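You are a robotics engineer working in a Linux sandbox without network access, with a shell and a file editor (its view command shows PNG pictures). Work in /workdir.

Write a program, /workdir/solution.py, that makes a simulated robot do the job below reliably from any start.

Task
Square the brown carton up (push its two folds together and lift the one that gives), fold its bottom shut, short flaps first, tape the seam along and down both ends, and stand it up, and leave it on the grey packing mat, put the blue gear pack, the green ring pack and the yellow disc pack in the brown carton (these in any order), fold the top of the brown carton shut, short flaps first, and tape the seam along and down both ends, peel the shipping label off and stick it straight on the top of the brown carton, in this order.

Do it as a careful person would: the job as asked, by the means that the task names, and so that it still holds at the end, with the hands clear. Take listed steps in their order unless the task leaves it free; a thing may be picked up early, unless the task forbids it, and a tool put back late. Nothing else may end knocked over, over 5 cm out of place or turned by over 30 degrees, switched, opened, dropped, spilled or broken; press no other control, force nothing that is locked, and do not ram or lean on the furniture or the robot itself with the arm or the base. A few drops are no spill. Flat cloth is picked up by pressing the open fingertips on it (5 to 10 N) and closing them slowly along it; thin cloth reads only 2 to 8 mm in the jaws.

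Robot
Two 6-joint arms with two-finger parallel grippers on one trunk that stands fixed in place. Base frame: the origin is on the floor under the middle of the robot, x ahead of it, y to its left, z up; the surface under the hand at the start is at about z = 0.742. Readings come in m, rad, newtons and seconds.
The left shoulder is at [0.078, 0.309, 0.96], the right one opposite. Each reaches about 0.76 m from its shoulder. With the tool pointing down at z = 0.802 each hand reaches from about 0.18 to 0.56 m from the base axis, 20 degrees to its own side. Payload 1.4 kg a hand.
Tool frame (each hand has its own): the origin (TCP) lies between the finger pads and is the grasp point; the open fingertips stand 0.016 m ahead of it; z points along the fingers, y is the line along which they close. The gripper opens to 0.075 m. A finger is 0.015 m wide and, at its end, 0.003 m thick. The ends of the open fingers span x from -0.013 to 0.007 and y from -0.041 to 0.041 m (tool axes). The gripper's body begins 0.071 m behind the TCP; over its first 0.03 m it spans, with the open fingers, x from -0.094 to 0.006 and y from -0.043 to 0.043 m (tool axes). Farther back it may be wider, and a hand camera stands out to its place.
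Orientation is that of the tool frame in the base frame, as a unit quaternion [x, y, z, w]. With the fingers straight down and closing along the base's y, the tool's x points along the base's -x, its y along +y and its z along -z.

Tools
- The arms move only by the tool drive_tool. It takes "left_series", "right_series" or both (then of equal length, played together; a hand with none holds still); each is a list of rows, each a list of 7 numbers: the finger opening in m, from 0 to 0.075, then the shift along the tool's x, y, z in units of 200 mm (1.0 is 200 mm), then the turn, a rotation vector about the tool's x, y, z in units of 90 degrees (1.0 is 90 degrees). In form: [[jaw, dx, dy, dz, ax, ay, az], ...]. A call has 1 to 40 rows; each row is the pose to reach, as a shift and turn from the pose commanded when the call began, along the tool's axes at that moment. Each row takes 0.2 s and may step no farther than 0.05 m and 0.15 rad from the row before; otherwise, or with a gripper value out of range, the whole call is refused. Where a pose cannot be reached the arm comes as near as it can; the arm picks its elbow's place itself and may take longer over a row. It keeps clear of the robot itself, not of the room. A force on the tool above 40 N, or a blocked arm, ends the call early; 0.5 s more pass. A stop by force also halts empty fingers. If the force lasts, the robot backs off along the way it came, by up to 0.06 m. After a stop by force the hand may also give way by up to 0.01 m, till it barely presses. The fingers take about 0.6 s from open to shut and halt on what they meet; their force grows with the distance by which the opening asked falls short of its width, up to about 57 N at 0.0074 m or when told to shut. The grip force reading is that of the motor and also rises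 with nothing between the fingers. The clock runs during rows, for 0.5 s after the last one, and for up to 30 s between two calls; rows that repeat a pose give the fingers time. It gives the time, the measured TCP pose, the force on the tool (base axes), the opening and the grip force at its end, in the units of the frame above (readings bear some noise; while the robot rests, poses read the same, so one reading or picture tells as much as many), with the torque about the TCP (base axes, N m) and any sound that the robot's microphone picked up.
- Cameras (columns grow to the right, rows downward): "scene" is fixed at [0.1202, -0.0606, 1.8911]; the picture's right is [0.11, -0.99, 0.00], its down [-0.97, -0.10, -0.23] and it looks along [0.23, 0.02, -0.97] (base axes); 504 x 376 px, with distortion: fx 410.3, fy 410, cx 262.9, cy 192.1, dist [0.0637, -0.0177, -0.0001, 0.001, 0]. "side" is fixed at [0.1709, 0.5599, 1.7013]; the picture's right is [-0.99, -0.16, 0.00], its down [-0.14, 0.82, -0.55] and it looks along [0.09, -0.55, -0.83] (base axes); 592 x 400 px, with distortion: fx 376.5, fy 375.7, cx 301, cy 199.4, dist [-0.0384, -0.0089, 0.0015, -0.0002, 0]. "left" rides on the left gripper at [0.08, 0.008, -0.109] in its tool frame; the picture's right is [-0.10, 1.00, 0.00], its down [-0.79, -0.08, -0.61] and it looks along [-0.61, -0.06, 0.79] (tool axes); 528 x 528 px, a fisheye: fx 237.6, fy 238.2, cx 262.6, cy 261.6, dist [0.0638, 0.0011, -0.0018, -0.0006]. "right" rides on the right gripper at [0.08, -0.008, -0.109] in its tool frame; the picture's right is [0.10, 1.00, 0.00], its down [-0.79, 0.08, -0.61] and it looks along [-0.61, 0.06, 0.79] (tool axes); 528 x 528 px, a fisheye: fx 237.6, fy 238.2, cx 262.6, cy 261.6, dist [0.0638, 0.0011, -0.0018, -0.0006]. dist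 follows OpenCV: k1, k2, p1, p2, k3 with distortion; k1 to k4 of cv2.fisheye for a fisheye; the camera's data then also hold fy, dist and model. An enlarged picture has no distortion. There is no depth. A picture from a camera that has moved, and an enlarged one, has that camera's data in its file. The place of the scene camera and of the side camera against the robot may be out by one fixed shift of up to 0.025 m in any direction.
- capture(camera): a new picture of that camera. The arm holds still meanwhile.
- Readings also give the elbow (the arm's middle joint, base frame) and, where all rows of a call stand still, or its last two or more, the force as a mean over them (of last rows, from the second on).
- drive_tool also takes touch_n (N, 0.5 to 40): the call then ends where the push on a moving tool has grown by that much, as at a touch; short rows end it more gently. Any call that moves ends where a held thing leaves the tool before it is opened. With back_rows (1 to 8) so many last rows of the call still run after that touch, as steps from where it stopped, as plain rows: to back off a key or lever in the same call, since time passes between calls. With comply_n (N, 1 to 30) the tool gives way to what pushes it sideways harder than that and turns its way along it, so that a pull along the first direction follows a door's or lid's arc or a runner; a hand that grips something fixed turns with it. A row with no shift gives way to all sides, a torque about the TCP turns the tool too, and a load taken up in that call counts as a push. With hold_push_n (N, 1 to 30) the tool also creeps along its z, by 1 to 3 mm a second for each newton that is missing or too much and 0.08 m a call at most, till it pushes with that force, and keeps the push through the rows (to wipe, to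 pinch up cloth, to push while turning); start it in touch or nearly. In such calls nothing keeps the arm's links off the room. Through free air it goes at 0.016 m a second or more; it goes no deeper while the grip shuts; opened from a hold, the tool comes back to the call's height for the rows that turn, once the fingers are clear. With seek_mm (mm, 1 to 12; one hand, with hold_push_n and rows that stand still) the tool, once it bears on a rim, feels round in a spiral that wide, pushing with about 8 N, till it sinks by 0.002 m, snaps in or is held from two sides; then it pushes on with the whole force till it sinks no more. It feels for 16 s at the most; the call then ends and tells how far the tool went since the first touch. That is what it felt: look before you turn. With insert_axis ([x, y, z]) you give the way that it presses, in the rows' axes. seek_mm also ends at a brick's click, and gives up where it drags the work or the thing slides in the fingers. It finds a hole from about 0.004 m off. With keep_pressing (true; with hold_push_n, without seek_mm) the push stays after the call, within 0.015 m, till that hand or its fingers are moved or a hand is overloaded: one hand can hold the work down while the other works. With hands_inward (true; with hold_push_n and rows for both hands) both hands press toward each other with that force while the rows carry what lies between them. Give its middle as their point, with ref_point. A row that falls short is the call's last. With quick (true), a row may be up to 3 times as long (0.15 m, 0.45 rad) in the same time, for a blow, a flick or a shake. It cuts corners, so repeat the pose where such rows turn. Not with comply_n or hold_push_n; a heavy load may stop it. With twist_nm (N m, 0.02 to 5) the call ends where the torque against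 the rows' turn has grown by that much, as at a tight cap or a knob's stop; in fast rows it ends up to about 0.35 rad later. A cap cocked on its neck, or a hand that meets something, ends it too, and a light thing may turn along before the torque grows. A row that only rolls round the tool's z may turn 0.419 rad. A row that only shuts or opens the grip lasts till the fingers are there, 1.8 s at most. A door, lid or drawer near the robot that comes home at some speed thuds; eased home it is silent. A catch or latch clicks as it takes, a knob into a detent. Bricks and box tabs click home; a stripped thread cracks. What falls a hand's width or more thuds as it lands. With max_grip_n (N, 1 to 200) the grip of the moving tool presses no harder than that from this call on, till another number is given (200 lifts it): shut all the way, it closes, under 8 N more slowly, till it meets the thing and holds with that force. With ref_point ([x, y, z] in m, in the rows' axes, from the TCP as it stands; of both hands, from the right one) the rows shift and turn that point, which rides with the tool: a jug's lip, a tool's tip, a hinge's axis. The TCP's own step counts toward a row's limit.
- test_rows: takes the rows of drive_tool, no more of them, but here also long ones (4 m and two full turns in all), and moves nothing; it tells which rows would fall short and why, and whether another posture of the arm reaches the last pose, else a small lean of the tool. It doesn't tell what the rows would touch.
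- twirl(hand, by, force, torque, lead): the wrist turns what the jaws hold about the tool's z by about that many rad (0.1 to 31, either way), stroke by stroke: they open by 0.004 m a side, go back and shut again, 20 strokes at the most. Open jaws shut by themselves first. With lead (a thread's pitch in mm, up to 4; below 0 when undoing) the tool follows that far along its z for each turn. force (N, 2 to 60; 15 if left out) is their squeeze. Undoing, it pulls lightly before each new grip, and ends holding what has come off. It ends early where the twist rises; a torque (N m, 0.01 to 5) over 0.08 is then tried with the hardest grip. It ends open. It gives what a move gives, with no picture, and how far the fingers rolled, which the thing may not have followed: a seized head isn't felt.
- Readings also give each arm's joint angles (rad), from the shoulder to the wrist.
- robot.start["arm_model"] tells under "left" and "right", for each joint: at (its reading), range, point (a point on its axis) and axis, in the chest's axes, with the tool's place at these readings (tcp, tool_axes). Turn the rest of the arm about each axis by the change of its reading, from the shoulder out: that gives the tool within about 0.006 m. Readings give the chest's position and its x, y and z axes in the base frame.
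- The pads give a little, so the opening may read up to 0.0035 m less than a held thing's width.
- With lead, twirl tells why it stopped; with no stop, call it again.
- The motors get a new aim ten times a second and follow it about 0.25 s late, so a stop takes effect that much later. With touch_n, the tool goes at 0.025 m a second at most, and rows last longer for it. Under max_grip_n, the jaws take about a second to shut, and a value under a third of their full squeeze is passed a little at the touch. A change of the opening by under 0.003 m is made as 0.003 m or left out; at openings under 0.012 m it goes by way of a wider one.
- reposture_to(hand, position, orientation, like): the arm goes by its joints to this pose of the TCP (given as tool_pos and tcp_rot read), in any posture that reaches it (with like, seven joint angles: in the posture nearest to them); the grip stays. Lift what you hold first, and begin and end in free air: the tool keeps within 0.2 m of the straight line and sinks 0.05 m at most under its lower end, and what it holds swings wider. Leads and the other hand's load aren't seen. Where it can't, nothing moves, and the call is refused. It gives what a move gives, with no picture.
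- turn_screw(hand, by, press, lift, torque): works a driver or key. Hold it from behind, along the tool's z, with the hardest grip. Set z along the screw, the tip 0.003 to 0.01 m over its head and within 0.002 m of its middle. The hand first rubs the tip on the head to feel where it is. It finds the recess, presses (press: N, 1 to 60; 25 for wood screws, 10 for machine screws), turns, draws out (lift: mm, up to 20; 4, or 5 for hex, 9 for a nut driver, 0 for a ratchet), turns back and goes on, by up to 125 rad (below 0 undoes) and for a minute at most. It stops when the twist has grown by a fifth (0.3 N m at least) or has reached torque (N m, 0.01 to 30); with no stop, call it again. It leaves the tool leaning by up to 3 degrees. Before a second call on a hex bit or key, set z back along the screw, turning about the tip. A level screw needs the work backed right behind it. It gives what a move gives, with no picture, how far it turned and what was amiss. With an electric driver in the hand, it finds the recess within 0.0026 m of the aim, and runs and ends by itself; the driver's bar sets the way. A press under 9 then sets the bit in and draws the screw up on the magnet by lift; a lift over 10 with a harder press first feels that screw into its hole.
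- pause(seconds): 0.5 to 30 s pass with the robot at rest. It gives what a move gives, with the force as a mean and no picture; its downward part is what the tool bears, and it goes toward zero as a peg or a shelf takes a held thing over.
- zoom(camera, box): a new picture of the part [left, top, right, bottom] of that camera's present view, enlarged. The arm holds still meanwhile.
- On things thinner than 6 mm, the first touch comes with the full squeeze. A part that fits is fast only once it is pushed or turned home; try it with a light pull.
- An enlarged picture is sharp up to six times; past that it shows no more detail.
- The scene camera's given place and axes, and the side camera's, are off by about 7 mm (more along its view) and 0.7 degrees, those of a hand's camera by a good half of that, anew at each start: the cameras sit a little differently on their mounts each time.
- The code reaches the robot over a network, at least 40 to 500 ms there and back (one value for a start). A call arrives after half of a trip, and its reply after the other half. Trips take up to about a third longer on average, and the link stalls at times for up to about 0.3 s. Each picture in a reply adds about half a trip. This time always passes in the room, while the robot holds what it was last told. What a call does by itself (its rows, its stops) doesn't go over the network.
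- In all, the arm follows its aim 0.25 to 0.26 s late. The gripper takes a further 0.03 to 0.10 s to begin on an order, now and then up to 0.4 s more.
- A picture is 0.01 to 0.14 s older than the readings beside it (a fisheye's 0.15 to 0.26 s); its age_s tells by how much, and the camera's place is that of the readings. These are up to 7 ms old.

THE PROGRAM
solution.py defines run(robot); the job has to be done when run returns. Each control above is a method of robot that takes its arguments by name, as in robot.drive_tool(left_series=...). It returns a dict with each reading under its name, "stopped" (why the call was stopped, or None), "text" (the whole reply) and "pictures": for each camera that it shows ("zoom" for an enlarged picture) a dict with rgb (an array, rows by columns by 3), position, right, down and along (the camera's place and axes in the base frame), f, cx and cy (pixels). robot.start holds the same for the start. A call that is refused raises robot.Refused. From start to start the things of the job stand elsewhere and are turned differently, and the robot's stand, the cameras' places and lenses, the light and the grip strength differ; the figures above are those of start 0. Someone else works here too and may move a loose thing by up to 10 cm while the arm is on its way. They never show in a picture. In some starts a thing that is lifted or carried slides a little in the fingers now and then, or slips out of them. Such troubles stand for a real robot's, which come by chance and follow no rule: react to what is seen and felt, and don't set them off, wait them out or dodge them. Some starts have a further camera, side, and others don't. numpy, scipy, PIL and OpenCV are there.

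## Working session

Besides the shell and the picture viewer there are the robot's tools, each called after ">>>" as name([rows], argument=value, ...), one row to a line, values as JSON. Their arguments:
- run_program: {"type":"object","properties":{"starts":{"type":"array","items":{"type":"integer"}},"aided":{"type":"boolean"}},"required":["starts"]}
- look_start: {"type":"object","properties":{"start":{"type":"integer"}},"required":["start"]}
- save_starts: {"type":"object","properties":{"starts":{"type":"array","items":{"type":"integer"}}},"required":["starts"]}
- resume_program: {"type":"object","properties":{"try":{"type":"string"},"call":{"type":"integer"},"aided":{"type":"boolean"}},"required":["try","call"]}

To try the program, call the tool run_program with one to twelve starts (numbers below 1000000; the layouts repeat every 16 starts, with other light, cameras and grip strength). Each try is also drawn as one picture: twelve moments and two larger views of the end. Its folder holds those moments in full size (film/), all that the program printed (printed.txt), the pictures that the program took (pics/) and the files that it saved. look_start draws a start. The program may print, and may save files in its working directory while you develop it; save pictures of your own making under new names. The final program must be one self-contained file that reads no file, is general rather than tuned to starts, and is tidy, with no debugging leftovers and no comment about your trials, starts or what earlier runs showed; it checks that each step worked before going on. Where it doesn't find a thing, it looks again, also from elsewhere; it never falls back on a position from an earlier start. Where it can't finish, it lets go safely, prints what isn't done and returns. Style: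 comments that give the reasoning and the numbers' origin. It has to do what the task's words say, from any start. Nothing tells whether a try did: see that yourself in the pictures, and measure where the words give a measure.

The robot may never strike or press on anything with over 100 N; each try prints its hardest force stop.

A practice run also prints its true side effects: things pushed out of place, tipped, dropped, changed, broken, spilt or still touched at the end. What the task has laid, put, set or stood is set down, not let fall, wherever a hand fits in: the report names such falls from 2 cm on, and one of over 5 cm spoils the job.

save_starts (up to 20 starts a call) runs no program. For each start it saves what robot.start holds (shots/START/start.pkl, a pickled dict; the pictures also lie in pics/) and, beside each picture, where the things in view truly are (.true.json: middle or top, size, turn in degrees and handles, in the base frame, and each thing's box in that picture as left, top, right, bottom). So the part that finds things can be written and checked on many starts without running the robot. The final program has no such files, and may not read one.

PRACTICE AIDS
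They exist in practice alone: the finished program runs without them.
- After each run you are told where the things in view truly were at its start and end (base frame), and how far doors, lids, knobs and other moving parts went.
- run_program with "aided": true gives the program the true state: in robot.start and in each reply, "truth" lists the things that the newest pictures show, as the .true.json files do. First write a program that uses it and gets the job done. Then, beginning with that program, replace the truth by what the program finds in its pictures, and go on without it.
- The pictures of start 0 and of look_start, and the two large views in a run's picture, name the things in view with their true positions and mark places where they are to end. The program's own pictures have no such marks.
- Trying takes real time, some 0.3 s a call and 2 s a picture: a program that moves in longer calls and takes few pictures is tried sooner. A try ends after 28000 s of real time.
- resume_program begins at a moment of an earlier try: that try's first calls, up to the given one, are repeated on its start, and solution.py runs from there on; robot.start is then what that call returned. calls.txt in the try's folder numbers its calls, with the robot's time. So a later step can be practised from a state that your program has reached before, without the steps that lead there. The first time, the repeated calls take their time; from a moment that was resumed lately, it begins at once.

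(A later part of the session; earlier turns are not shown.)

```bash
cd /workdir; cat prog/p7_tape.py
```

```text
# ---------------------------------------------------------------------------------------------------------
# The tape gun. It is drawn from right to left, with the right hand pointing forward and its camera on the side
# of the roll. The wrist can't take the gun that way as it lies at first, so it is turned on the table before.
# ---------------------------------------------------------------------------------------------------------
HANDLE_WIDTH, HANDLE_OPENING, ROLLER_RADIUS = 0.022, 0.06, 0.012
WORKING_GRIP = holding(vec(-0.045, HANDLE[1], -0.018), attitude(0, 10, 180))        # in the gun's frame


def can_take_gun(rig, gun):
    grip = gun.pose @ WORKING_GRIP
    return rig.freedom(rig.right, np.array([grip, poised(grip)]), HANDLE_OPENING, but=["gun"], beside=FAR_AWAY).min() > 0.4


def move_gun(rig, gun, home, to_home):
    """Carries the gun home, or to a place near its home at which the working grip can be taken. One that has
    fallen far off or askew goes there bit by bit."""
    arm, start = rig.right, heading(gun.pose[:3, 0])

    def plan(option):
        near, share = option
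        final = near == share == 1

        def make(x, y, yaw, tilt, along, depth, way_round):
            ends = place(gun.pose)[:2] * (1 - near) + near * place(home)[:2] + np.c_[x, y]
            goals = flat_pose(*ends.T, start + share * wrap(heading(home[:3, 0]) + yaw - start), gun.rest_z)
            grips = holding(np.c_[along, 0 * along + HANDLE[1], depth], attitude(0, tilt, 180 * (way_round > 0)))
            way = np.stack([gun.pose @ grips, goals @ grips, goals @ (WORKING_GRIP if final and not to_home else grips)], 1)
            # The gun itself has to lie clear of the rest, and in the end with its roll on the table and off the mat.
            rolls = carry(inverse(rig.mat), carry(goals, ROLL))
            gap = np.min([box_gaps(carry_spheres(goals, gun.spheres), box).min(1) for box in rig.obstacles(["gun", "table"])], 0)
            good = (gap > 0.03) & (rolls[:, 0] > -0.15) & ((rolls[:, 1] < -MAT_HALF[1] - 0.06) | (not final))
            return only(good | (final and to_home), np.concatenate([way, poised(way)], 1)), goals

        ranges = [(-0.15, -0.02, 0.02), (-0.04, 0, 0.06), (15, 40, 80)]
        ranges = [(-0.012, 0, 0.012), (-0.012, 0, 0.012), (-8, 0, 8)] if to_home and final else ranges
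        ranges += [(-60, 20, 60), (-0.11, -0.06, -0.045), (-0.019, -0.018, 0.002), (-1, -0.2, 1)]
        return rig.plan(arm, "move the gun", make, ranges, {0: {"touched": gun.boxes()[:8:2]}, **dict.fromkeys(range(1, 6), {})},
                        gap=HANDLE_OPENING, but=["gun"], beside=FAR_AWAY)

    way, goal = first_of(plan, [(1, 1), (1, 0.6), (1, 0.3), (0.5, 0.5), (0.5, 0.1)])
    pick_up(rig, arm, gun, way[0], HANDLE_OPENING, HANDLE_WIDTH)
    rig.travel(arm, hovering(goal, 0.04) @ inverse(arm.load))
    set_down(rig, arm, goal, HANDLE_OPENING)


class Taping:
    """The plan to lay one strip: up the right wall, along the seam and down the left wall. Places are those of the
    roller's axis, along the carton and up from its top. The gun's pitch is 0 with its handle level and ahead of
    the roller; the normals are the angles of the taped surface, from 0 at the right wall to 180 at the left one."""
    TAIL = 0.056

    def __init__(self, rig, carton, light):
        self.rig, self.carton, self.arm, self.light = rig, carton, rig.right, light
        self.top = carton.pose @ pose(Z * (LONG_CREASE + THICK / 2))
        self.lead = np.zeros(3)     # by how much the aim leads the roller
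        self.holding = False        # whether the left hand holds the flaps shut
        wall, on = LENGTH / 2 + THICK + ROLLER_RADIUS, ROLLER_RADIUS
        # Stretches of rows: along, up, the shares of the three pitches (first wall, top, last wall), normal, push.
        # The tape takes from 4 N on. The soft arm would shoot off a corner with that, so these are passed lightly.
        self.stretches = {
            "near": [(wall + 0.02, -self.TAIL, 1, 0, 0, 0, 0)],
            "wall": [(wall, up, 1, 0, 0, 0, 5.5) for up in (-self.TAIL, -0.04, -0.022, -0.009)],
            "corner": [(wall, -0.007, 1, 0, 0, 0, 0.5), (wall - 0.003, on, 0.9, 0.1, 0, 45, 0),
                       (0.102, on + 0.002, 0.8, 0.2, 0, 90, 0)],
            "first": [(a, on, 1 - u, u, 0, 90, 7.5) for a, u in ((0.1, 0.2), (0.085, 0.4), (0.065, 0.65), (0.045, 0.85))],
            "seam": [(a, on, 0, 1, 0, 90, 7) for a in np.linspace(0.02, -0.08, 5)] + [(-0.1, on, 0, 1, 0, 90, 5.5)],
            "off": [(-0.106, on, 0, 1, 0, 90, 0.5), (-wall - 0.016, on, 0, 0.8, 0.2, 90, 0),
                    (-wall - 0.016, 0, 0, 0.3, 0.7, 135, 0), (-wall - 0.012, -0.011, 0, 0, 1, 180, 0)],
            "far": [(-wall, up, 0, 0, 1, 180, 5) for up in np.linspace(-0.011, -self.TAIL, 4)],
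            "lift": [(-wall, -self.TAIL, 0, 0, 1, 180, 0), (-wall - 0.006, -self.TAIL - 0.006, 0, 0, 1, 180, 0)],
            # The roll keeps the blade from reaching the tape here. Drawn out by 0.095 m, the tape parts at the tail.
            "part": [(-wall - out, up - self.TAIL, 0, u, 1 - u, 180, 0) for out, up, u in (
                (0.04, 0, 0.2), (0.07, 0.015, 0.6), (0.09, 0.035, 1), (0.1, 0.06, 1), (0.1, 0.09, 1))]}
        # The flatter the gun stands at the last wall, the better; steeper, it leaves the left arm more room.
        options = list(itertools.product((0.3, 0.05), (-4, 2, 6, 10, 14), [True])) + [(0.05, -4, False)] * (not light)
        self.keys, self.pitches, self.hold, self.far_hold = first_of(self.plan, options)

    def tools(self, rows, pitches):
        rows = np.array(rows, float)
        R = turn(Y, pitches @ rows[:, 2:5].T) @ turn(X, 90)
        return self.top @ holding(np.c_[rows[:, 0], 0 * rows[:, 0], rows[:, 1]], R, ROLLER) @ inverse(self.arm.load)

    def plan(self, option):
        """The gun's way, and the left hand's two holds beside it."""
        (enough, far, held), rig, shut = option, self.rig, self.carton.posed(front=90, back=90).boxes()
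        rows = [self.stretches[name][-1] for name in ("near", "corner", "first", "seam", "off", "far", "part")]
        front, back = self.carton.angle("front"), self.carton.angle("back")
        over_edges = axes(self.top) @ (0, FLAP / 2 * (sind(front) - sind(back)), FLAP * cosd(min(front, back, 45)) + 0.02)

        def make_draw(*pitches):
            return self.tools(rows, np.transpose(pitches)), np.transpose(pitches)

        def make_hold(along, azimuth, tilt):
            # The open fingers press a long flap each, near the left end.
            R = attitude(azimuth, tilt)
            way = self.top @ holding(np.outer(along, X), R, leading(R, -Z) * (1, 0, 1))
            return np.stack([shifted(way, over_edges), way], 1), leading(R, -Z) * (1, 0, 1)

        def make_far_hold(along, across, azimuth, tilt, roll):
            # The hand reaches over the right one and presses on the top, so that the carton stands the roller.
            R = attitude(azimuth, tilt, roll)
            way = self.top @ holding(np.c_[along, across, 0 * along], R, leading(R, -Z))
            return np.stack([hovering(way, 0.03), way], 1), leading(R, -Z)

        keys, pitches = rig.plan(self.arm, "draw the tape", make_draw, [(88, 100, 108), (50, 62, 75), far + vec(-4, 0, 3)],
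                                 dict.fromkeys(range(7), {}), enough, but=["carton"], beside=FAR_AWAY, touched=shut)
        beside = self.arm.spheres(self.arm.joints(keys)[0])
        # The robot keeps the links apart by their commands, and that of the pressing left arm lies lower.
        beside[4:, HAND_SPHERES:ARM_SPHERES, 2] += 0.02 if self.light else 0.012
        far_hold = held and rig.plan(
            rig.left, "hold the carton", make_far_hold, [(-0.1, -0.04), (-0.066, 0.066), (-40, 50), (30, 75), (-70, 70)],
            {0: {}, 1: {}}, enough, gap=0, but=["carton"], beside=np.vstack(beside[4:6]), touched=shut[:4])
        hold = rig.plan(rig.left, "hold the flaps", make_hold, [(-0.09, -0.06, -0.04), (-20, 0, 35), (20, 35, 56)],
                        {0: {"gap": OPEN}, 1: {"gap": 0.022, "beside": np.vstack(beside[:3])}}, enough,
                        but=["carton"], beside=beside[0], touched=shut)
        return keys, pitches, hold, far_hold

    def reach(self, row, tolerance=None, harder=0):
        """Draws the roller to a row, if need be again till it is within the tolerance. The arm is so soft that its
        push on the surface can be set outright, while along that the lag has to be worked off. Tells how far the
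        surface has given way."""
        rig, arm, T = self.rig, self.arm, self.tools([row], self.pitches)[0]
        arm.point = carry(arm.load, ROLLER)
        normal = axes(self.top) @ turn(Y, -row[5]) @ X
        along = np.eye(3) - np.outer(normal, normal) * (row[6] > 0)
        ways, pushes = {}, {arm: -(row[6] + harder) * normal}
        if self.holding:        # the left hand takes up most of the push on the wall
            ways[rig.left] = rig.left.aim
            pushes[rig.left] = rig.left.bearable(np.clip(-0.75 * pushes[arm] @ self.top[:3, 0], 2, 4.5) * self.top[:3, 0] - 14 * Z)
        for _ in range(4 if tolerance else 1):
            rig.move({**ways, arm: shifted(T, along @ self.lead)}, pushes, step=0.008, least=2, rest=1)
            miss = carry(T, arm.point) - arm.where()
            self.lead = np.clip(along @ (self.lead + 0.6 * miss), -0.03, 0.03)
            taped(rig, self, '%.1f' % (row[6] + harder), T)  #dev
            if row[5] == 90 and row[6] > 0 and miss @ normal > 0.018:
                raise Mishap("the roller has missed the carton")
            if norm(along @ miss) < (tolerance or 0):
                break
        if norm(along @ miss) > 0.045 and not rig.hears("snap"):
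            raise Mishap("the gun is caught")
        return miss @ normal

    def roll(self, name, tolerance=0.012):
        """Goes through a stretch. Tape that takes is heard coming off the roll; if it isn't, the roller goes over
        the stretch again, harder. Tells whether it took."""
        rows = self.stretches[name]
        for harder in (0, 2):
            self.rig.heard = []
            for row in rows:
                given = self.reach(row, tolerance * (row is rows[-1] or row is rows[0] and harder > 0), harder)
            if name == "wall" and given > 0.006:        # the carton has slid
                self.top = self.top @ pose(-X * (given - 0.003))
            if rows[-1][6] < 4 or self.rig.hears("rip"):
                return True
            note('   no rip', name)  #dev
        return False

    def hold_shut(self):
        """The open left fingers land outside the edges of the long flaps and close in as these go down, since near
        their edges they take less force. The soft arm would slide off one of them, so its lag across the seam is
        worked off on the way. It leans toward the roller, which spares its wrist."""
        rig, arm, (way, self.rig.left.point) = self.rig, self.rig.left, self.hold
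        front, back = self.carton.angle("front"), self.carton.angle("back")
        rest, across, lead = min((front + back) / 2, 90), self.top[:3, 1], 0
        rig.travel(arm, way[0], OPEN)
        check_carton(rig, arm, self.carton)
        for jaw, angle in ((OPEN, rest - 6), (OPEN, 55), (0.056, 66), (0.04, 78), (0.028, 90)):
            height = (WIDTH - jaw) / 2 / math.tan(math.radians(max(angle, rest - 6)))
            T = shifted(way[1], height * Z + across * FLAP / 2 * (sind(front) - sind(back)) * min((90 - angle) / 50, 1))
            # A flap's force grows from where it rests to where it has been folded before; both take up to 13 N.
            arm.jaw, force = jaw, 13 * (np.clip((angle / rest - 1) / 0.85, 0, 1) if angle < 90 else 1)
            for _ in range(4):
                rig.move({arm: shifted(T, lead * across)}, {arm: arm.bearable(force * (0.17 * self.top[:3, 0] - Z))},
                         step=0.008, least=2, rest=1)
                miss = carry(T, arm.point) - arm.where()
                lead, force = lead + 0.7 * miss @ across, force + 1.5 * (miss[2] < -0.004)
                held(rig, self, angle, miss, lead)  #dev
                if abs(miss @ across) < 0.003 and miss[2] > -0.004 or abs(miss @ across) > 0.018:
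                    break
            if abs(miss @ across) > 0.009:
                raise Mishap("the fingers slide off the flaps")
        self.carton.form = self.carton.posed(front=49, back=49).form    # as they would spring back
        if miss[2] < -0.006:
            raise Mishap("the flaps don't go down")
        self.holding = True

    def begin(self):
        rig, carton, (left, right), (hold, _) = self.rig, self.carton, self.rig.arms, self.hold
        rig.travel(right, self.keys[0])
        self.hold_shut()
        watch(rig, left, level=1)  #dev
        see_held(rig, right)
        self.roll("near", 0.004)
        if not self.roll("wall"):
            raise Mishap("the tape doesn't take")
        self.roll("corner", 0.004)
        self.roll("first")
        rig.move({left: [hold[1], hovering(hold[1], 0.015), hovering(hold[1], 0.02) @ pose(-0.03 * Z)]},
                 {left: np.zeros((3, 3))}, least=2)
        carton.form, self.holding = carton.posed(front=90, back=90).form, False
        rig.park(left)

    def finish(self):
        rig, left = self.rig, self.rig.left
        self.roll("seam", 0.007)
        self.roll("off", 0.005)
        see_held(rig, self.arm)
        if self.far_hold:
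            hold, left.point = self.far_hold
            rig.travel(left, hold[0], 0)
            rig.move({left: hold[1]}, step=0.01)
            rig.move({left: hold[1]}, {left: left.bearable(-(11 if self.light else 5) * Z)}, least=3, rest=1)
        self.roll("far", 0.008)

    def part(self):
        rig, left = self.rig, self.rig.left
        self.roll("lift")
        if self.far_hold:
            rig.move({left: self.far_hold[0][::-1]}, {left: np.zeros((2, 3))}, least=2)
            rig.park(left)
        for row in self.stretches["part"]:
            self.reach(row)
            if rig.hears("snap"):
                break


def tape_lies(rig, carton):
    """Whether the strip shows all along the seam and on both end walls. It is 0.048 m wide, and more orange than the
    card beside it."""
    top, across = carton.pose @ pose(Z * (LONG_CREASE + THICK / 2)), np.arange(-0.064, 0.065, 0.004)
    for arm in rig.arms:
        outward = MIRROR[arm.name] * X
        track = np.vstack([np.outer((0.1, 0.07, 0.04, 0.01), outward),
                           outward * (LENGTH / 2 + THICK) - np.outer((0.012, 0.022, 0.032), Z)])
        points = carry(top, track[:, None] + np.outer(across, Y))
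        view = look_from(rig, arm, np.vstack(points), (0.2, 0.3), (30, 55), facing=axes(top) @ outward)
        tints = view.tint(view.sample(view.log, view.project(points))).sum(-1)
        contrast = np.median(tints[:, np.abs(across) < 0.014], 1) - np.median(tints[:, np.abs(across) > 0.038], 1)
        strip_seen(rig, carton, view, contrast, unit(place(view.frame) - points[5, 16]) @ axes(top))  #dev
        if contrast[:4].min() < 0.2 or np.median(contrast[4:]) < 0.045:
            return False
    return True
```

```bash
cd /workdir; cat prog/p1_arm.py
```

```text
# ---------------------------------------------------------------------------------------------------------
# The arms: kinematics, shape and softness
# ---------------------------------------------------------------------------------------------------------
MIRROR = {"left": -1, "right": 1}
# Link sizes and joint ranges are those of robot.start["arm_model"], without its idle third joint.
ARM_BASE = {"left": vec(0.06, 0.3, 0.96), "right": vec(0.06, -0.3, 0.96)}
UPPER_ARM, FOREARM, WRIST_DROP = vec(0, 0, 0.264), vec(0.245, 0, 0.06), 0.074
SHOULDER_OUT, WRIST_TO_TCP = 0.02, vec(0.044, 0, 0.1663)
JOINT_LOW = vec(-2.583, -1.536, 0.035, -1.536, 0.035, -2.059)
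JOINT_HIGH = vec(3.019, 2.059, 3.054, 1.536, 3.107, 2.059)
DOWN = np.diag([-1.0, 1.0, -1.0])
OPEN = 0.075
TIP = vec(0, 0, 0.016)

# Identified from the lag of the joint readings behind their commands: stiffness (N m/rad), the dead band
# that friction leaves (rad), and how that band widens with the joint's load (rad/N m).
STIFFNESS = vec(80, 80, 80, 10, 10, 10)
DEAD_BAND = vec(0.0068, 0.009, 0.003, 0.020, 0.0185, 0.015)
DEAD_BAND_PER_LOAD = vec(0, 0.002, 0.0033, 0.004, 0, 0)
DROOP = vec(0, 0.0003, 0.0008, 0, 0, 0)
# Identified from hand pictures of the mat: play (rad) and give (rad/N m) between motor and link.
PLAY = np.radians([0.17, 0.09, 0.04, 0.07, 0.16, 0.15])
GIVE = np.radians([0.05, 0.05, 0.03, 0.45, 0.65, 0.7])
# What differs from one day to the next, and by about how much: six joint offsets, the shift and turn of the
# arm's base, and the shift and turn of the camera on its mount.
ERROR_MEAN = np.r_[np.zeros(9), 0, np.radians(-0.9), 0, np.zeros(6)]
ERROR_SD = np.r_[np.radians([0.5, 0.6, 0.6, 3, 2.5, 2.5]), 0.025, 0.025, 0.008, np.radians([0.25, 0.5, 1.5]),
                 np.full(3, 0.0045), np.radians([0.5] * 3)]


def attitude(azimuth, tilt, roll=0):
    """Tool axes: from straight down the fingers tilt toward the azimuth. At roll 0 the camera is below."""
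    return turn(Z, azimuth) @ turn(Y, -np.asarray(tilt)) @ turn(Z, roll) @ DOWN


def holding(p, R, point=TIP):
    """The tool pose with axes R that brings the tool's point to p."""
    return pose(p - (R @ np.asarray(point)[..., None])[..., 0], R)


def chain(name, q):
    """Tool pose, and each joint's axis and a point on it."""
    s, q = MIRROR[name], np.asarray(q)
    yaw = spin(Z, s * q[..., 0])
    forearm = yaw @ spin(Y, q[..., 1] + q[..., 2] - math.pi / 2)
    wrist = forearm @ spin(Y, q[..., 3] - math.pi / 2)
    R = wrist @ spin(X, -s * (q[..., 4] - math.pi / 2)) @ spin(Z, -s * q[..., 5]) @ DOWN
    shoulder = ARM_BASE[name] + yaw[..., 0] * SHOULDER_OUT
    elbow = shoulder + yaw @ spin(Y, q[..., 1]) @ UPPER_ARM
    upper_wrist = elbow + forearm @ FOREARM
    lower_wrist = upper_wrist - wrist[..., 2] * WRIST_DROP
    across = yaw[..., 1]
    joint_axes = np.stack([s * yaw[..., 2], across, across, across, -s * wrist[..., 0], s * R[..., 2]], -2)
    pivots = np.stack([0 * shoulder + ARM_BASE[name], shoulder, elbow, upper_wrist, lower_wrist, lower_wrist], -2)
    return pose(lower_wrist + R @ WRIST_TO_TCP, R), joint_axes, pivots


def solve(name, T):
    """Elbow-up joint angles for a tool pose, and how far (about rad) the arm is from being all but stretched out.
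    In the last 5 mm, the joints' friction reads as a force of 40 N."""
    s = MIRROR[name]
    w = place(T) - axes(T) @ WRIST_TO_TCP - ARM_BASE[name]
    yaw = np.arctan2(w[..., 1], w[..., 0])
    M = spin(Z, -yaw) @ axes(T) @ DOWN
    pitch = np.arctan2(M[..., 0, 2], M[..., 2, 2])
    out = norm(w[..., :2]) - SHOULDER_OUT + WRIST_DROP * np.sin(pitch)
    up = w[..., 2] + WRIST_DROP * np.cos(pitch)
    a, b, c = norm(UPPER_ARM), norm(FOREARM), np.hypot(out, up)
    bend = np.arccos(np.clip((c * c - a * a - b * b) / (2 * a * b), -1, 1))
    shoulder = np.arctan2(out, up) - np.arctan2(b * np.sin(bend), a + b * np.cos(bend))
    elbow = bend + math.atan2(FOREARM[2], FOREARM[0])
    q = [s * yaw, shoulder, elbow, wrap(pitch - shoulder - elbow + math.pi, 2 * math.pi),
         math.pi / 2 + s * np.arcsin(np.clip(M[..., 1, 2], -1, 1)), -s * np.arctan2(M[..., 1, 0], M[..., 1, 1])]
    return np.stack(q, -1), (a + b - c - 0.005) * 10


def beads(start, end, count, radius):
    """A row of spheres (x, y, z, radius)."""
    return np.c_[np.linspace(start, end, count), np.full(count, radius)]


def camera_place(name):
    return vec(0.08, -MIRROR[name] * 0.008, -0.109)


def hand_spheres(name, gap):
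    """The hand in its tool frame, measured in pictures: two tapering fingers, their carriages, the rail, the
    motor and the camera on its stalk."""
    finger = np.vstack([beads((0.005, 0.002, 0.006), (0.007, 0.002, -0.05), 5, 0.002),
                        beads((-0.015, 0.002, 0.004), (-0.09, 0.002, -0.05), 6, 0.002),
                        beads((0.004, 0.006, 0.003), (0.006, 0.033, -0.05), 5, 0.002),
                        beads((-0.015, 0.006, 0.003), (-0.06, 0.033, -0.05), 5, 0.002),
                        beads((0.004, 0.002, 0.014), (-0.006, 0.002, 0.014), 2, 0.002),
                        beads((0, 0.026, -0.062), (-0.092, 0.026, -0.062), 5, 0.012)]) + vec(0, gap / 2, 0, 0)
    rail = [beads((-0.002, y, -0.08), (-0.086, y, -0.08), 4, 0.012) for y in (-0.033, 0, 0.033)]
    return np.vstack([finger, finger * vec(1, -1, 1, 1), *rail,
                      beads((-0.044, 0, -0.115), (-0.044, 0, -0.175), 3, 0.033),
                      beads((0, 0, -0.12), (0.06, 0, -0.115), 4, 0.009), np.r_[camera_place(name), 0.018]])


HAND_SPHERES = len(hand_spheres("left", 0))
ARM_SPHERES = HAND_SPHERES + 13     # with those of the links; those of a load follow


def leading(R, direction):
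    """The corner of the shut fingertips that lies foremost in a direction, in the tool's frame."""
    corners = np.array([(x, y, TIP[2]) for x in (-0.008, 0.005) for y in (-0.003, 0.003)])
    return corners[np.argmax((np.asarray(direction)[..., None, :] @ R @ corners.T)[..., 0, :], -1)]


def gripping(R, direction):
    """Whether the shut fingertips hold on card when they press that way. They do with their outer side, and
    slide with their end or their narrow edges."""
    return np.abs(R[..., 1] @ direction) > 0.68


def rise_of(R, points):
    """How far points of the tool lie above the lowest corner of its shut fingertips."""
    return (R @ (points - leading(R, -Z))[..., None])[..., 2, 0]


def carry_spheres(T, spheres):
    centres = carry(T, spheres[:, :3])
    return np.concatenate([centres, np.broadcast_to(spheres[:, 3:], centres.shape[:-1] + (1,))], -1)


class Arm:
    """One arm: what it reads, what it was told, and the model that links both to where the hand truly is."""

    def __init__(self, name):
        self.name = name
        self.error, self.error_cov = ERROR_MEAN, np.diag(ERROR_SD ** 2)
        self.reading = self.q = self.gap = self.force = None
        self.command = None                     # the pose that the robot was last told, as it reads poses
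        self.aim = None                         # the true pose that was meant by it
        self.in_step = False                    # False after a stop, when the command is only roughly known
        self.idle = False                       # True while it only stands where its last task has left it
        self.jaw = OPEN
        self.tints = []                         # the colour cast of its camera, picture by picture
        self.lean = np.zeros(6)                 # -1..1: on which side of its dead band each joint trails
        self.push, self.point = np.zeros(3), TIP    # the force that the tool is to exert, and where
        self.held, self.load = None, np.eye(4)      # the thing that it carries, and its pose in the tool's frame
        self.source = None                          # where that thing lay, and the opening with which it was taken

    @property
    def weight(self):
        return 9.81 * self.held.mass if self.held else 0

    def base(self, error=None):
        error = self.error if error is None else error
        return nudged(pose(ARM_BASE[self.name]), error[6:12]) @ pose(-ARM_BASE[self.name])

    def set_error(self, error):
        """With a new model, the standing command means another pose."""
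        meant = self.joints(self.aim)[0] - self.error[:6]
        self.error, self.aim = error, self.pose_at(meant, error)

    def torques(self, q, push):
        """Joint torques from the arm's own weight (link masses estimated), and from the load and the push."""
        T, joint_axes, pivots = chain(self.name, q)

        def of(point, force, joints=6):
            return (np.cross(point - pivots, force) * joint_axes).sum(1) * (np.arange(6) < joints)

        links = [((pivots[j] + pivots[j + 1]) / 2, mass, j + 1) for j, mass in ((1, 1.2), (2, 0.9), (3, 0.45))]
        links += [(pivots[4], 0.35, 5), (carry(T, (-0.035, 0, -0.1)), 0.75, 6)]
        own = sum(of(centre, -9.81 * mass * Z, joints) for centre, mass, joints in links)
        return own, of(place(T @ self.load), -self.weight * Z) + of(carry(T, self.point), -push)

    def link_angles(self):
        """The links' angles by the readings, but for the joint offsets."""
        return self.q - PLAY * self.lean + GIVE * sum(self.torques(self.q, self.push))

    def pose_at(self, link_angles, error):
        return self.base(error) @ chain(self.name, link_angles + error[:6])[0]

    @property
    def pose(self):
        return self.pose_at(self.link_angles(), self.error)

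    def where(self):
        return carry(self.pose, self.point)

    def lag(self):
        return carry(self.aim, self.point) - self.where()

    def joints(self, T):
        """True joint angles for true tool poses, and the room (rad) that is left to the nearest limit."""
        q, slack = solve(self.name, inverse(self.base()) @ T)
        read = q - self.error[:6]
        return q, np.minimum(np.minimum(read - JOINT_LOW, JOINT_HIGH - read).min(-1), slack)

    def tool(self, q):
        return self.base() @ chain(self.name, q)[0]

    def spheres(self, q, gap=None):
        """The arm, the hand and its load as spheres, for true joint angles."""
        T, joint_axes, pivots = chain(self.name, q)
        shoulder, elbow, upper, lower = (pivots[..., j, :] for j in (1, 2, 3, 4))
        out = -MIRROR[self.name] * joint_axes[..., 4, :]
        along = unit(upper - elbow)
        raised = elbow + 0.058 * unit(np.cross(along, joint_axes[..., 1, :])) + 0.014 * along
        # Round the elbow, the radii are those by which the robot keeps its arms apart (probed with test_rows).
        rows = [(lower + out * 0.04, lower + out * 0.075, (0.034, 0.034)), (upper, upper + out * 0.06, (0.036, 0.036)),
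                (raised, upper, (0.04, 0.064, 0.042, 0.038, 0.038, 0.038)),
                ((shoulder + elbow) / 2, elbow, (0.046, 0.051, 0.059))]
        links = np.stack([np.concatenate([a + (b - a) * k / (len(radii) - 1), 0 * a[..., :1] + radius], -1)
                          for a, b, radii in rows for k, radius in enumerate(radii)], -2)
        hand = carry_spheres(T, hand_spheres(self.name, self.jaw if gap is None else gap))
        load = [carry_spheres(T @ self.load, self.held.spheres)] if self.held else []
        spheres = np.concatenate([hand, links, *load], -2)
        spheres[..., :3] = spheres[..., :3] @ axes(self.base()).T + place(self.base())
        return spheres

    def body(self):
        return self.spheres(self.joints(self.aim)[0])

    def bearable(self, push, most=20):
        """The push, cut down to `most` N and to what turns the command 0.27 rad off the soft arm's pose. Not far
        beyond that, the robot takes the arm for blocked."""
        q = self.joints(self.aim)[0]
        pushes = np.outer(np.linspace(1, 0.3, 15), push * min(1, most / (norm(push) + 1e-9)))
        return next((push for push in pushes if norm(self.torques(q, push)[1] / STIFFNESS @ chain(self.name, q)[1]) < 0.27),
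                    pushes[-1])

    def command_for(self, q, push, before):
        """The command that brings the links to q with the tool exerting `push`: it leads the joints by their
        dead band, on the side toward which they go, and by their load over their stiffness."""
        self.lean = np.clip(self.lean + (q - before) / 0.002, -1, 1)
        own, load = self.torques(q, push)
        motor = q - self.error[:6] + PLAY * self.lean - GIVE * (own + load)
        band = DEAD_BAND + DEAD_BAND_PER_LOAD * np.abs(own + load)
        told = np.clip(motor + band * self.lean - DROOP * own - load / STIFFNESS, JOINT_LOW + 0.01, JOINT_HIGH - 0.01)
        told[2] = max(told[2], 0.3)     # short of the stretched arm, which the robot calls out of reach
        return chain(self.name, told)[0]


# ---------------------------------------------------------------------------------------------------------
# Keeping clear. Obstacles are boxes (pose, half sizes), by name.
# ---------------------------------------------------------------------------------------------------------
def box_gaps(spheres, box):
    frame, half = box
    outside = np.abs((spheres[..., :3] - place(frame)) @ axes(frame)) - half
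    return norm(np.maximum(outside, 0)) + np.minimum(outside.max(-1), 0) - spheres[..., 3]


def sphere_gap(spheres, others):
    """Least gap between each set of spheres of a stack and one other set."""
    a, b = spheres[..., :3], others[:, :3]
    squares = (a * a).sum(-1)[..., None] + (b * b).sum(-1) - 2 * a @ b.T
    return (np.sqrt(np.maximum(squares, 0)) - spheres[..., 3:] - others[:, 3]).min((-1, -2))


def own_gap(spheres):
    """Least gap between a hand and its own upper arm and base, with the radii that test_rows asks for."""
    middle, elbow = spheres[..., ARM_SPHERES - 3, :3], spheres[..., ARM_SPHERES - 1, :3]
    shoulder = 2 * middle - elbow
    own = np.stack([shoulder - 0.1 * Z, shoulder - 0.05 * Z, shoulder, (shoulder + middle) / 2, middle], -2)
    hand = spheres[..., :HAND_SPHERES:3, None, :]
    return (norm(hand[..., :3] - own[..., None, :, :]) - hand[..., 3] - 0.06).min((-1, -2))


def gaps(spheres, boxes, other_arm):
    """Least gap to each box, to the other arm and to the arm's own base."""
    return np.stack([box_gaps(spheres, box).min(-1) for box in boxes]
                    + [sphere_gap(spheres, other_arm), own_gap(spheres)], -1)


def plan_path(arm, goal, boxes, other_arm, margin):
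    """A joint path to `goal` by two trees that grow toward each other (RRT-connect), then cut short. It
    keeps the margin from everything that its two ends keep it from."""
    start = arm.joints(arm.aim)[0]
    rng = np.random.default_rng(0)
    weight = vec(0.5, 0.45, 0.35, 0.25, 0.2, 0.12)      # about how far the hand moves per rad of each joint
    at_ends = gaps(arm.spheres(np.array([start, goal])), boxes, other_arm)

    def free(a, b):
        q = np.linspace(a, b, int(norm((b - a) * weight) / 0.012) + 2)
        # Near an end that lies closer to something, the margin shrinks to what that end has.
        eased = [gap - 0.003 + 0.15 * norm((q - end) * weight)[:, None] for gap, end in zip(at_ends, (start, goal))]
        return (gaps(arm.spheres(q), boxes, other_arm) >= np.minimum(margin, np.minimum(*eased))).all()

    def branch(tree, node):
        return branch(tree, node[1]) + [node[0]] if node else []

    if free(start, goal):
        return [start, goal]
    low = np.maximum(np.minimum(start, goal) - 0.7, JOINT_LOW + arm.error[:6] + vec(0, 0, 0.4, 0.1, 0.1, 0.1))
    high = np.minimum(np.maximum(start, goal) + 0.7, JOINT_HIGH + arm.error[:6] - 0.1)
    trees = [[(start, None)], [(goal, None)]]
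    for count in range(3000):
        tree, facing = trees[count % 2], trees[1 - count % 2]
        target = rng.uniform(low, high)
        near = min(tree, key=lambda node: norm((node[0] - target) * weight))
        new = near[0] + (target - near[0]) * min(1, rng.uniform(0.03, 0.25) / norm((target - near[0]) * weight))
        if free(near[0], new):
            tree.append((new, near))
            meet = min(facing, key=lambda node: norm((node[0] - new) * weight))
            if free(new, meet[0]):
                path = (branch(tree, tree[-1]) + branch(facing, meet)[::-1])[::1 - 2 * (count % 2)]
                break
    else:
        raise Mishap(f"the {arm.name} hand finds no free way")
    for _ in range(25):
        i, j = np.sort(rng.integers(0, len(path) - 1, 2))
        a, b = (path[k] + (path[k + 1] - path[k]) * rng.random() for k in (i, j))
        if i < j and free(a, b):
            path = path[:i + 1] + [a, b] + path[j + 1:]
    return path
```

```bash
cd /workdir; cat prog/p2_drive.py
```

```text
# ---------------------------------------------------------------------------------------------------------
# Driving the arms
# ---------------------------------------------------------------------------------------------------------
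FAR_AWAY = np.array([[9.0, 0, 0, 0]])       # stands for the other arm where that will have made room


def only(good, ways):
    """Puts the ways that aren't good out of reach, so that no plan takes them."""
    return shifted(ways, ~good[:, None, None] * Z * 9)


class Rig:
    """Both arms and the room round them."""

    def __init__(self, robot):
        self.robot = robot
        self.left, self.right = self.arms = Arm("left"), Arm("right")
        self.heard, self.mat, self.rng = [], None, np.random.default_rng(0)
        self.things = []                        # those that rest on the table and have been found
        # The robot's own crossbar and mast, measured in pictures; the rest is added as it is seen.
        self.boxes = {"crossbar": (pose((0.025, 0, 0.828)), vec(0.14, 0.43, 0.034)),
                      "mast": (pose((-0.06, 0, 1.2)), vec(0.045, 0.045, 0.4)),
                      "table": (pose((0.7, 0, MAT_Z - 0.1)), vec(0.6, 1.2, 0.1))}
        self.read(robot.start)
        self.lose_step(self.arms)

    def other(self, arm):
        return self.right if arm is self.left else self.left

    def read(self, reply):
        for arm in self.arms:
            if arm.name + "_tool_pos" in reply:
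                arm.reading = pose(reply[arm.name + "_tool_pos"],
                                   Rotation.from_quat(reply[arm.name + "_tcp_rot"]).as_matrix())
                arm.q = solve(arm.name, arm.reading)[0]     # finer than the rounded joint readings
                arm.gap, arm.force = reply[arm.name + "_finger_gap"], vec(*reply[arm.name + "_ft_force"])
        self.heard += [line for line in reply.get("text", "").splitlines() if line.startswith("heard")]
        return reply

    def hears(self, sound):
        return any(sound in line for line in self.heard)

    def lose_step(self, arms):
        """After a stop the robot commands about the pose where the hand stands."""
        for arm in arms:
            arm.push, arm.lean, arm.in_step = np.zeros(3), np.zeros(6), False
            arm.command, arm.aim = arm.reading, arm.pose

    def regain_step(self, arm):
        """Rows are relative to the last command; naming a pose outright makes that known exactly again."""
        T = arm.reading
        try:
            self.read(self.robot.reposture_to(hand=arm.name, position=place(T).tolist(),
                                              orientation=Rotation.from_matrix(axes(T)).as_quat().tolist()))
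        except self.robot.Refused:
            return
        arm.command, arm.aim, arm.in_step = T, arm.pose, True

    def move(self, ways, pushes=None, step=0.03, rest=0, least=1, **options):
        """Leads each arm of `ways` through its true poses, with equally many for both. `pushes` are the forces
        that the tools exert there (or, given once, at the end). A row covers `step` at most, each stretch has
        `least` rows or more, and `rest` more rows stand still at the end."""
        ways = {arm: list(np.reshape(way, (-1, 4, 4))) for arm, way in ways.items()}
        count = max(map(len, ways.values()))
        forces, commands = {}, {arm: [] for arm in ways}
        for arm in ways:
            push = np.asarray((pushes or {}).get(arm, arm.push), float)
            forces[arm] = push if push.ndim == 2 else np.linspace(arm.push, push, count + 1)[1:]
        for i in range(count):
            twists = [twist_between(arm.aim, way[i]) for arm, way in ways.items()]
            rows = max(least, *(math.ceil(max(norm(t[:3]) / step, norm(t[3:]) / 0.12) - 1e-6) for t in twists))
            for arm, way in ways.items():
                before = arm.joints(arm.aim)[0]
                for share in np.arange(1, rows + 1) / rows:
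                    q = arm.joints(blend(arm.aim, way[i], share))[0]
                    commands[arm].append(arm.command_for(q, arm.push + (forces[arm][i] - arm.push) * share, before))
                    before = q
                arm.aim, arm.push = way[i], forces[arm][i]
        self.send(commands, rest, options)

    def send(self, commands, rest, options):
        """Cuts the commands into rows that the robot takes (0.05 m, 0.15 rad, 40 a call) and plays them."""
        rows = {arm: [arm.command] for arm in commands}
        for poses in zip(*commands.values()):
            twists = [twist_between(rows[arm][-1], T) for arm, T in zip(commands, poses)]
            count = max(1, *(math.ceil(max(norm(t[:3]) / 0.048, norm(t[3:]) / 0.145)) for t in twists))
            for arm, twist in zip(commands, twists):
                rows[arm] += [nudged(rows[arm][-1], twist * k / count) for k in range(1, count + 1)]
        rows = {arm: poses[1:] + poses[-1:] * rest for arm, poses in rows.items()}
        for first in range(0, max(map(len, rows.values())), 40):
            series = {}
            for arm, poses in rows.items():
                steps = inverse(arm.command) @ np.array(poses[first:first + 40])
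                series[arm.name + "_series"] = np.c_[np.full(len(steps), arm.jaw), place(steps) / 0.2,
                                                     to_rotvec(axes(steps)) / (math.pi / 2)].tolist()
                arm.command = poses[first:first + 40][-1]
            try:
                reply = self.read(self.robot.drive_tool(**series, **options))
            except self.robot.Refused as refusal:
                self.lose_step(rows)
                raise Mishap(f"a move was refused ({refusal})")
            if reply["stopped"] or "out of reach" in reply["text"]:
                self.lose_step(rows if "out of reach" in reply["text"] else self.arms)
                raise Mishap(f"a move was cut short ({reply['stopped'] or 'out of reach'})")

    def shift(self, arm, by, push=None, **options):
        self.move({arm: shifted(arm.aim, by)}, None if push is None else {arm: push}, **options)

    def set_jaw(self, arm, opening, **options):
        arm.jaw = opening
        self.move({arm: arm.aim}, rest=3, **options)

    def obstacles(self, but=()):
        """The boxes to keep clear of, without those of the things and fixtures named in `but`."""
        return ([box for name, box in self.boxes.items() if name not in but]
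                + [box for thing in self.things if thing.name not in but for box in thing.boxes()])

    def freedom(self, arm, tools, gap=None, touched=(), but=(), beside=None, tip=0.02):
        """How well the arm can take each of a stack of tool poses: 1 is amply, under 0 not at all. Ample are
        0.2 rad from a joint's limit, 0.04 m from the other arm (which may be given as the spheres `beside`), and
        0.02 m from the room, less toward the fingertips. Their last `tip` and the load may touch the table
        and the boxes `touched`."""
        q, room = arm.joints(tools)
        free, able = room / 0.2, room > 0
        spheres = arm.spheres(q[able], gap)
        behind = ((carry(tools[able], TIP)[:, None] - spheres[..., :3]) * tools[able][:, None, :3, 2]).sum(-1)
        behind[:, HAND_SPHERES:] = 1
        ample = np.clip(0.2 * behind, 0.005, 0.02)
        shares = [box_gaps(spheres, box) / ample for box in self.obstacles([*but, "table"])]
        behind[:, ARM_SPHERES:] = -1
        shares += [np.where(behind < tip, 1, box_gaps(spheres, box) / ample)
                   for box in [*touched, self.boxes["table"]]]
        apart = sphere_gap(spheres, self.other(arm).body() if beside is None else beside)
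        free[able] = np.min([free[able], np.min(shares, (0, 2)), (apart - 0.01) / 0.03, own_gap(spheres) / 0.015], 0)
        return np.minimum(free, 1)

    def plan(self, arm, what, make, ranges, checks, enough=0.1, **scene):
        """Searches for a good way to do something. `make` turns columns of values from the `ranges` (least, best,
        most; without a best one, all are as good) into a stack of ways, each a few tool poses, and further stacks.
        `checks` names the poses to check, with those arguments of `freedom` in which they differ from `scene`.
        Gives the best way and what belongs to it, if its freedom is `enough`."""
        low, best, high = np.transpose([r if len(r) == 3 else (r[0], np.mean(r), r[1]) for r in ranges])
        wished = np.array([len(r) == 3 for r in ranges])
        shares = self.rng.uniform(-1, 1, (600, len(best))) * np.linspace(0, 1, 600)[:, None] ** (0.4 * wished)

        def merit():
            return np.where(free > 0, np.sqrt(np.abs(free)), 2 * free) - (shares ** 2 * wished).sum(1) / 8

        for spread in (0.3, 0.25, 0.2, 0.15, 0.1, 0.1, 0.05):
            values = best + shares * np.where(shares < 0, best - low, high - best)
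            made = make(*values.T)
            ways = made[0][:, list(checks)]
            q, room = arm.joints(ways)
            steps = twist_between(ways[:, :-1], ways[:, 1:])
            jumps = np.abs(np.diff(q, axis=1)).max(-1) - 6 * norm(steps[..., :3]) - 1.5 * norm(steps[..., 3:])
            free = np.minimum(np.minimum(room.min(1), 0.5 - jumps.max(1, initial=0)) / 0.2, 1)
            # Reach is quick to check and bounds the merit, so only promising ways are checked against the room.
            checked = np.zeros(len(ways), bool)
            while checked.sum() < 240 and not checked[np.argsort(-merit())[:8]].all():
                some = np.argsort(np.where(checked, np.inf, -merit()))[:40]
                checked[some] = True
                for k, special in enumerate(checks.values()):
                    free[some] = np.minimum(free[some], self.freedom(arm, ways[some, k], **{**scene, **special}))
            top = np.argsort(np.where(checked, -merit(), np.inf))[:8]
            if free[top[0]] > (0.9 if spread > 0.2 else 0.5) and merit()[top[0]] > 0.75 - (0.3 - spread) * 4:
                break
            more = shares[self.rng.choice(top, 200)] + self.rng.normal(0, spread, (200, len(best)))
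            shares = np.vstack([shares[top], np.clip(more, -1, 1)])
        explain(self, arm, what, ways[top[0]], free[top[0]], values[top[0]], checks, scene)  #dev
        if free[top[0]] < enough:
            raise Mishap(f"the {arm.name} hand has no room to {what}")
        return [column[top[0]] for column in made]

    def park(self, arm, jaw=None):
        """Out to its own side, clear of the other arm's work."""
        s = MIRROR[arm.name]
        self.travel(arm, pose((0.27, -s * 0.47, 1.03), attitude(-s * 30, 15)), jaw)

    def travel(self, arm, goal, jaw=None, but=(), margin=0.02):
        """Takes the hand to a pose by a free way. `but` names what it need not keep clear of."""
        if not arm.in_step:
            self.regain_step(arm)
        q, room = arm.joints(goal)
        if room < 0:
            raise Mishap(f"the {arm.name} hand can't reach a pose")
        arm.idle, other = False, self.other(arm)
        if other.idle and sphere_gap(arm.spheres(np.linspace(arm.joints(arm.aim)[0], q, 8)), other.body()).min() < 0.03:
            self.park(other)
        jaw = arm.jaw if jaw is None else jaw
        arm.jaw = max(arm.jaw, jaw)     # planned with the wider of the two openings
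        path = plan_path(arm, q, self.obstacles(but), other.body(), margin)
        arm.jaw, way = jaw, []
        for a, b in zip(path, path[1:]):
            way += list(arm.tool(np.linspace(a, b, int(np.abs(b - a).max() / 0.1) + 2)[1:]))
        self.move({arm: way}, {arm: np.zeros(3)}, step=0.04, rest=1)

    def settle(self, arm, T, tolerance=0.001, **options):
        """Goes to a pose in free air and works off what the joints' friction leaves over."""
        self.move({arm: T}, rest=1, **options)
        for _ in range(3):
            miss = carry(T, arm.point) - arm.where()
            if np.abs(miss).max() < tolerance:
                break
            self.shift(arm, 0.7 * miss, rest=1)
```

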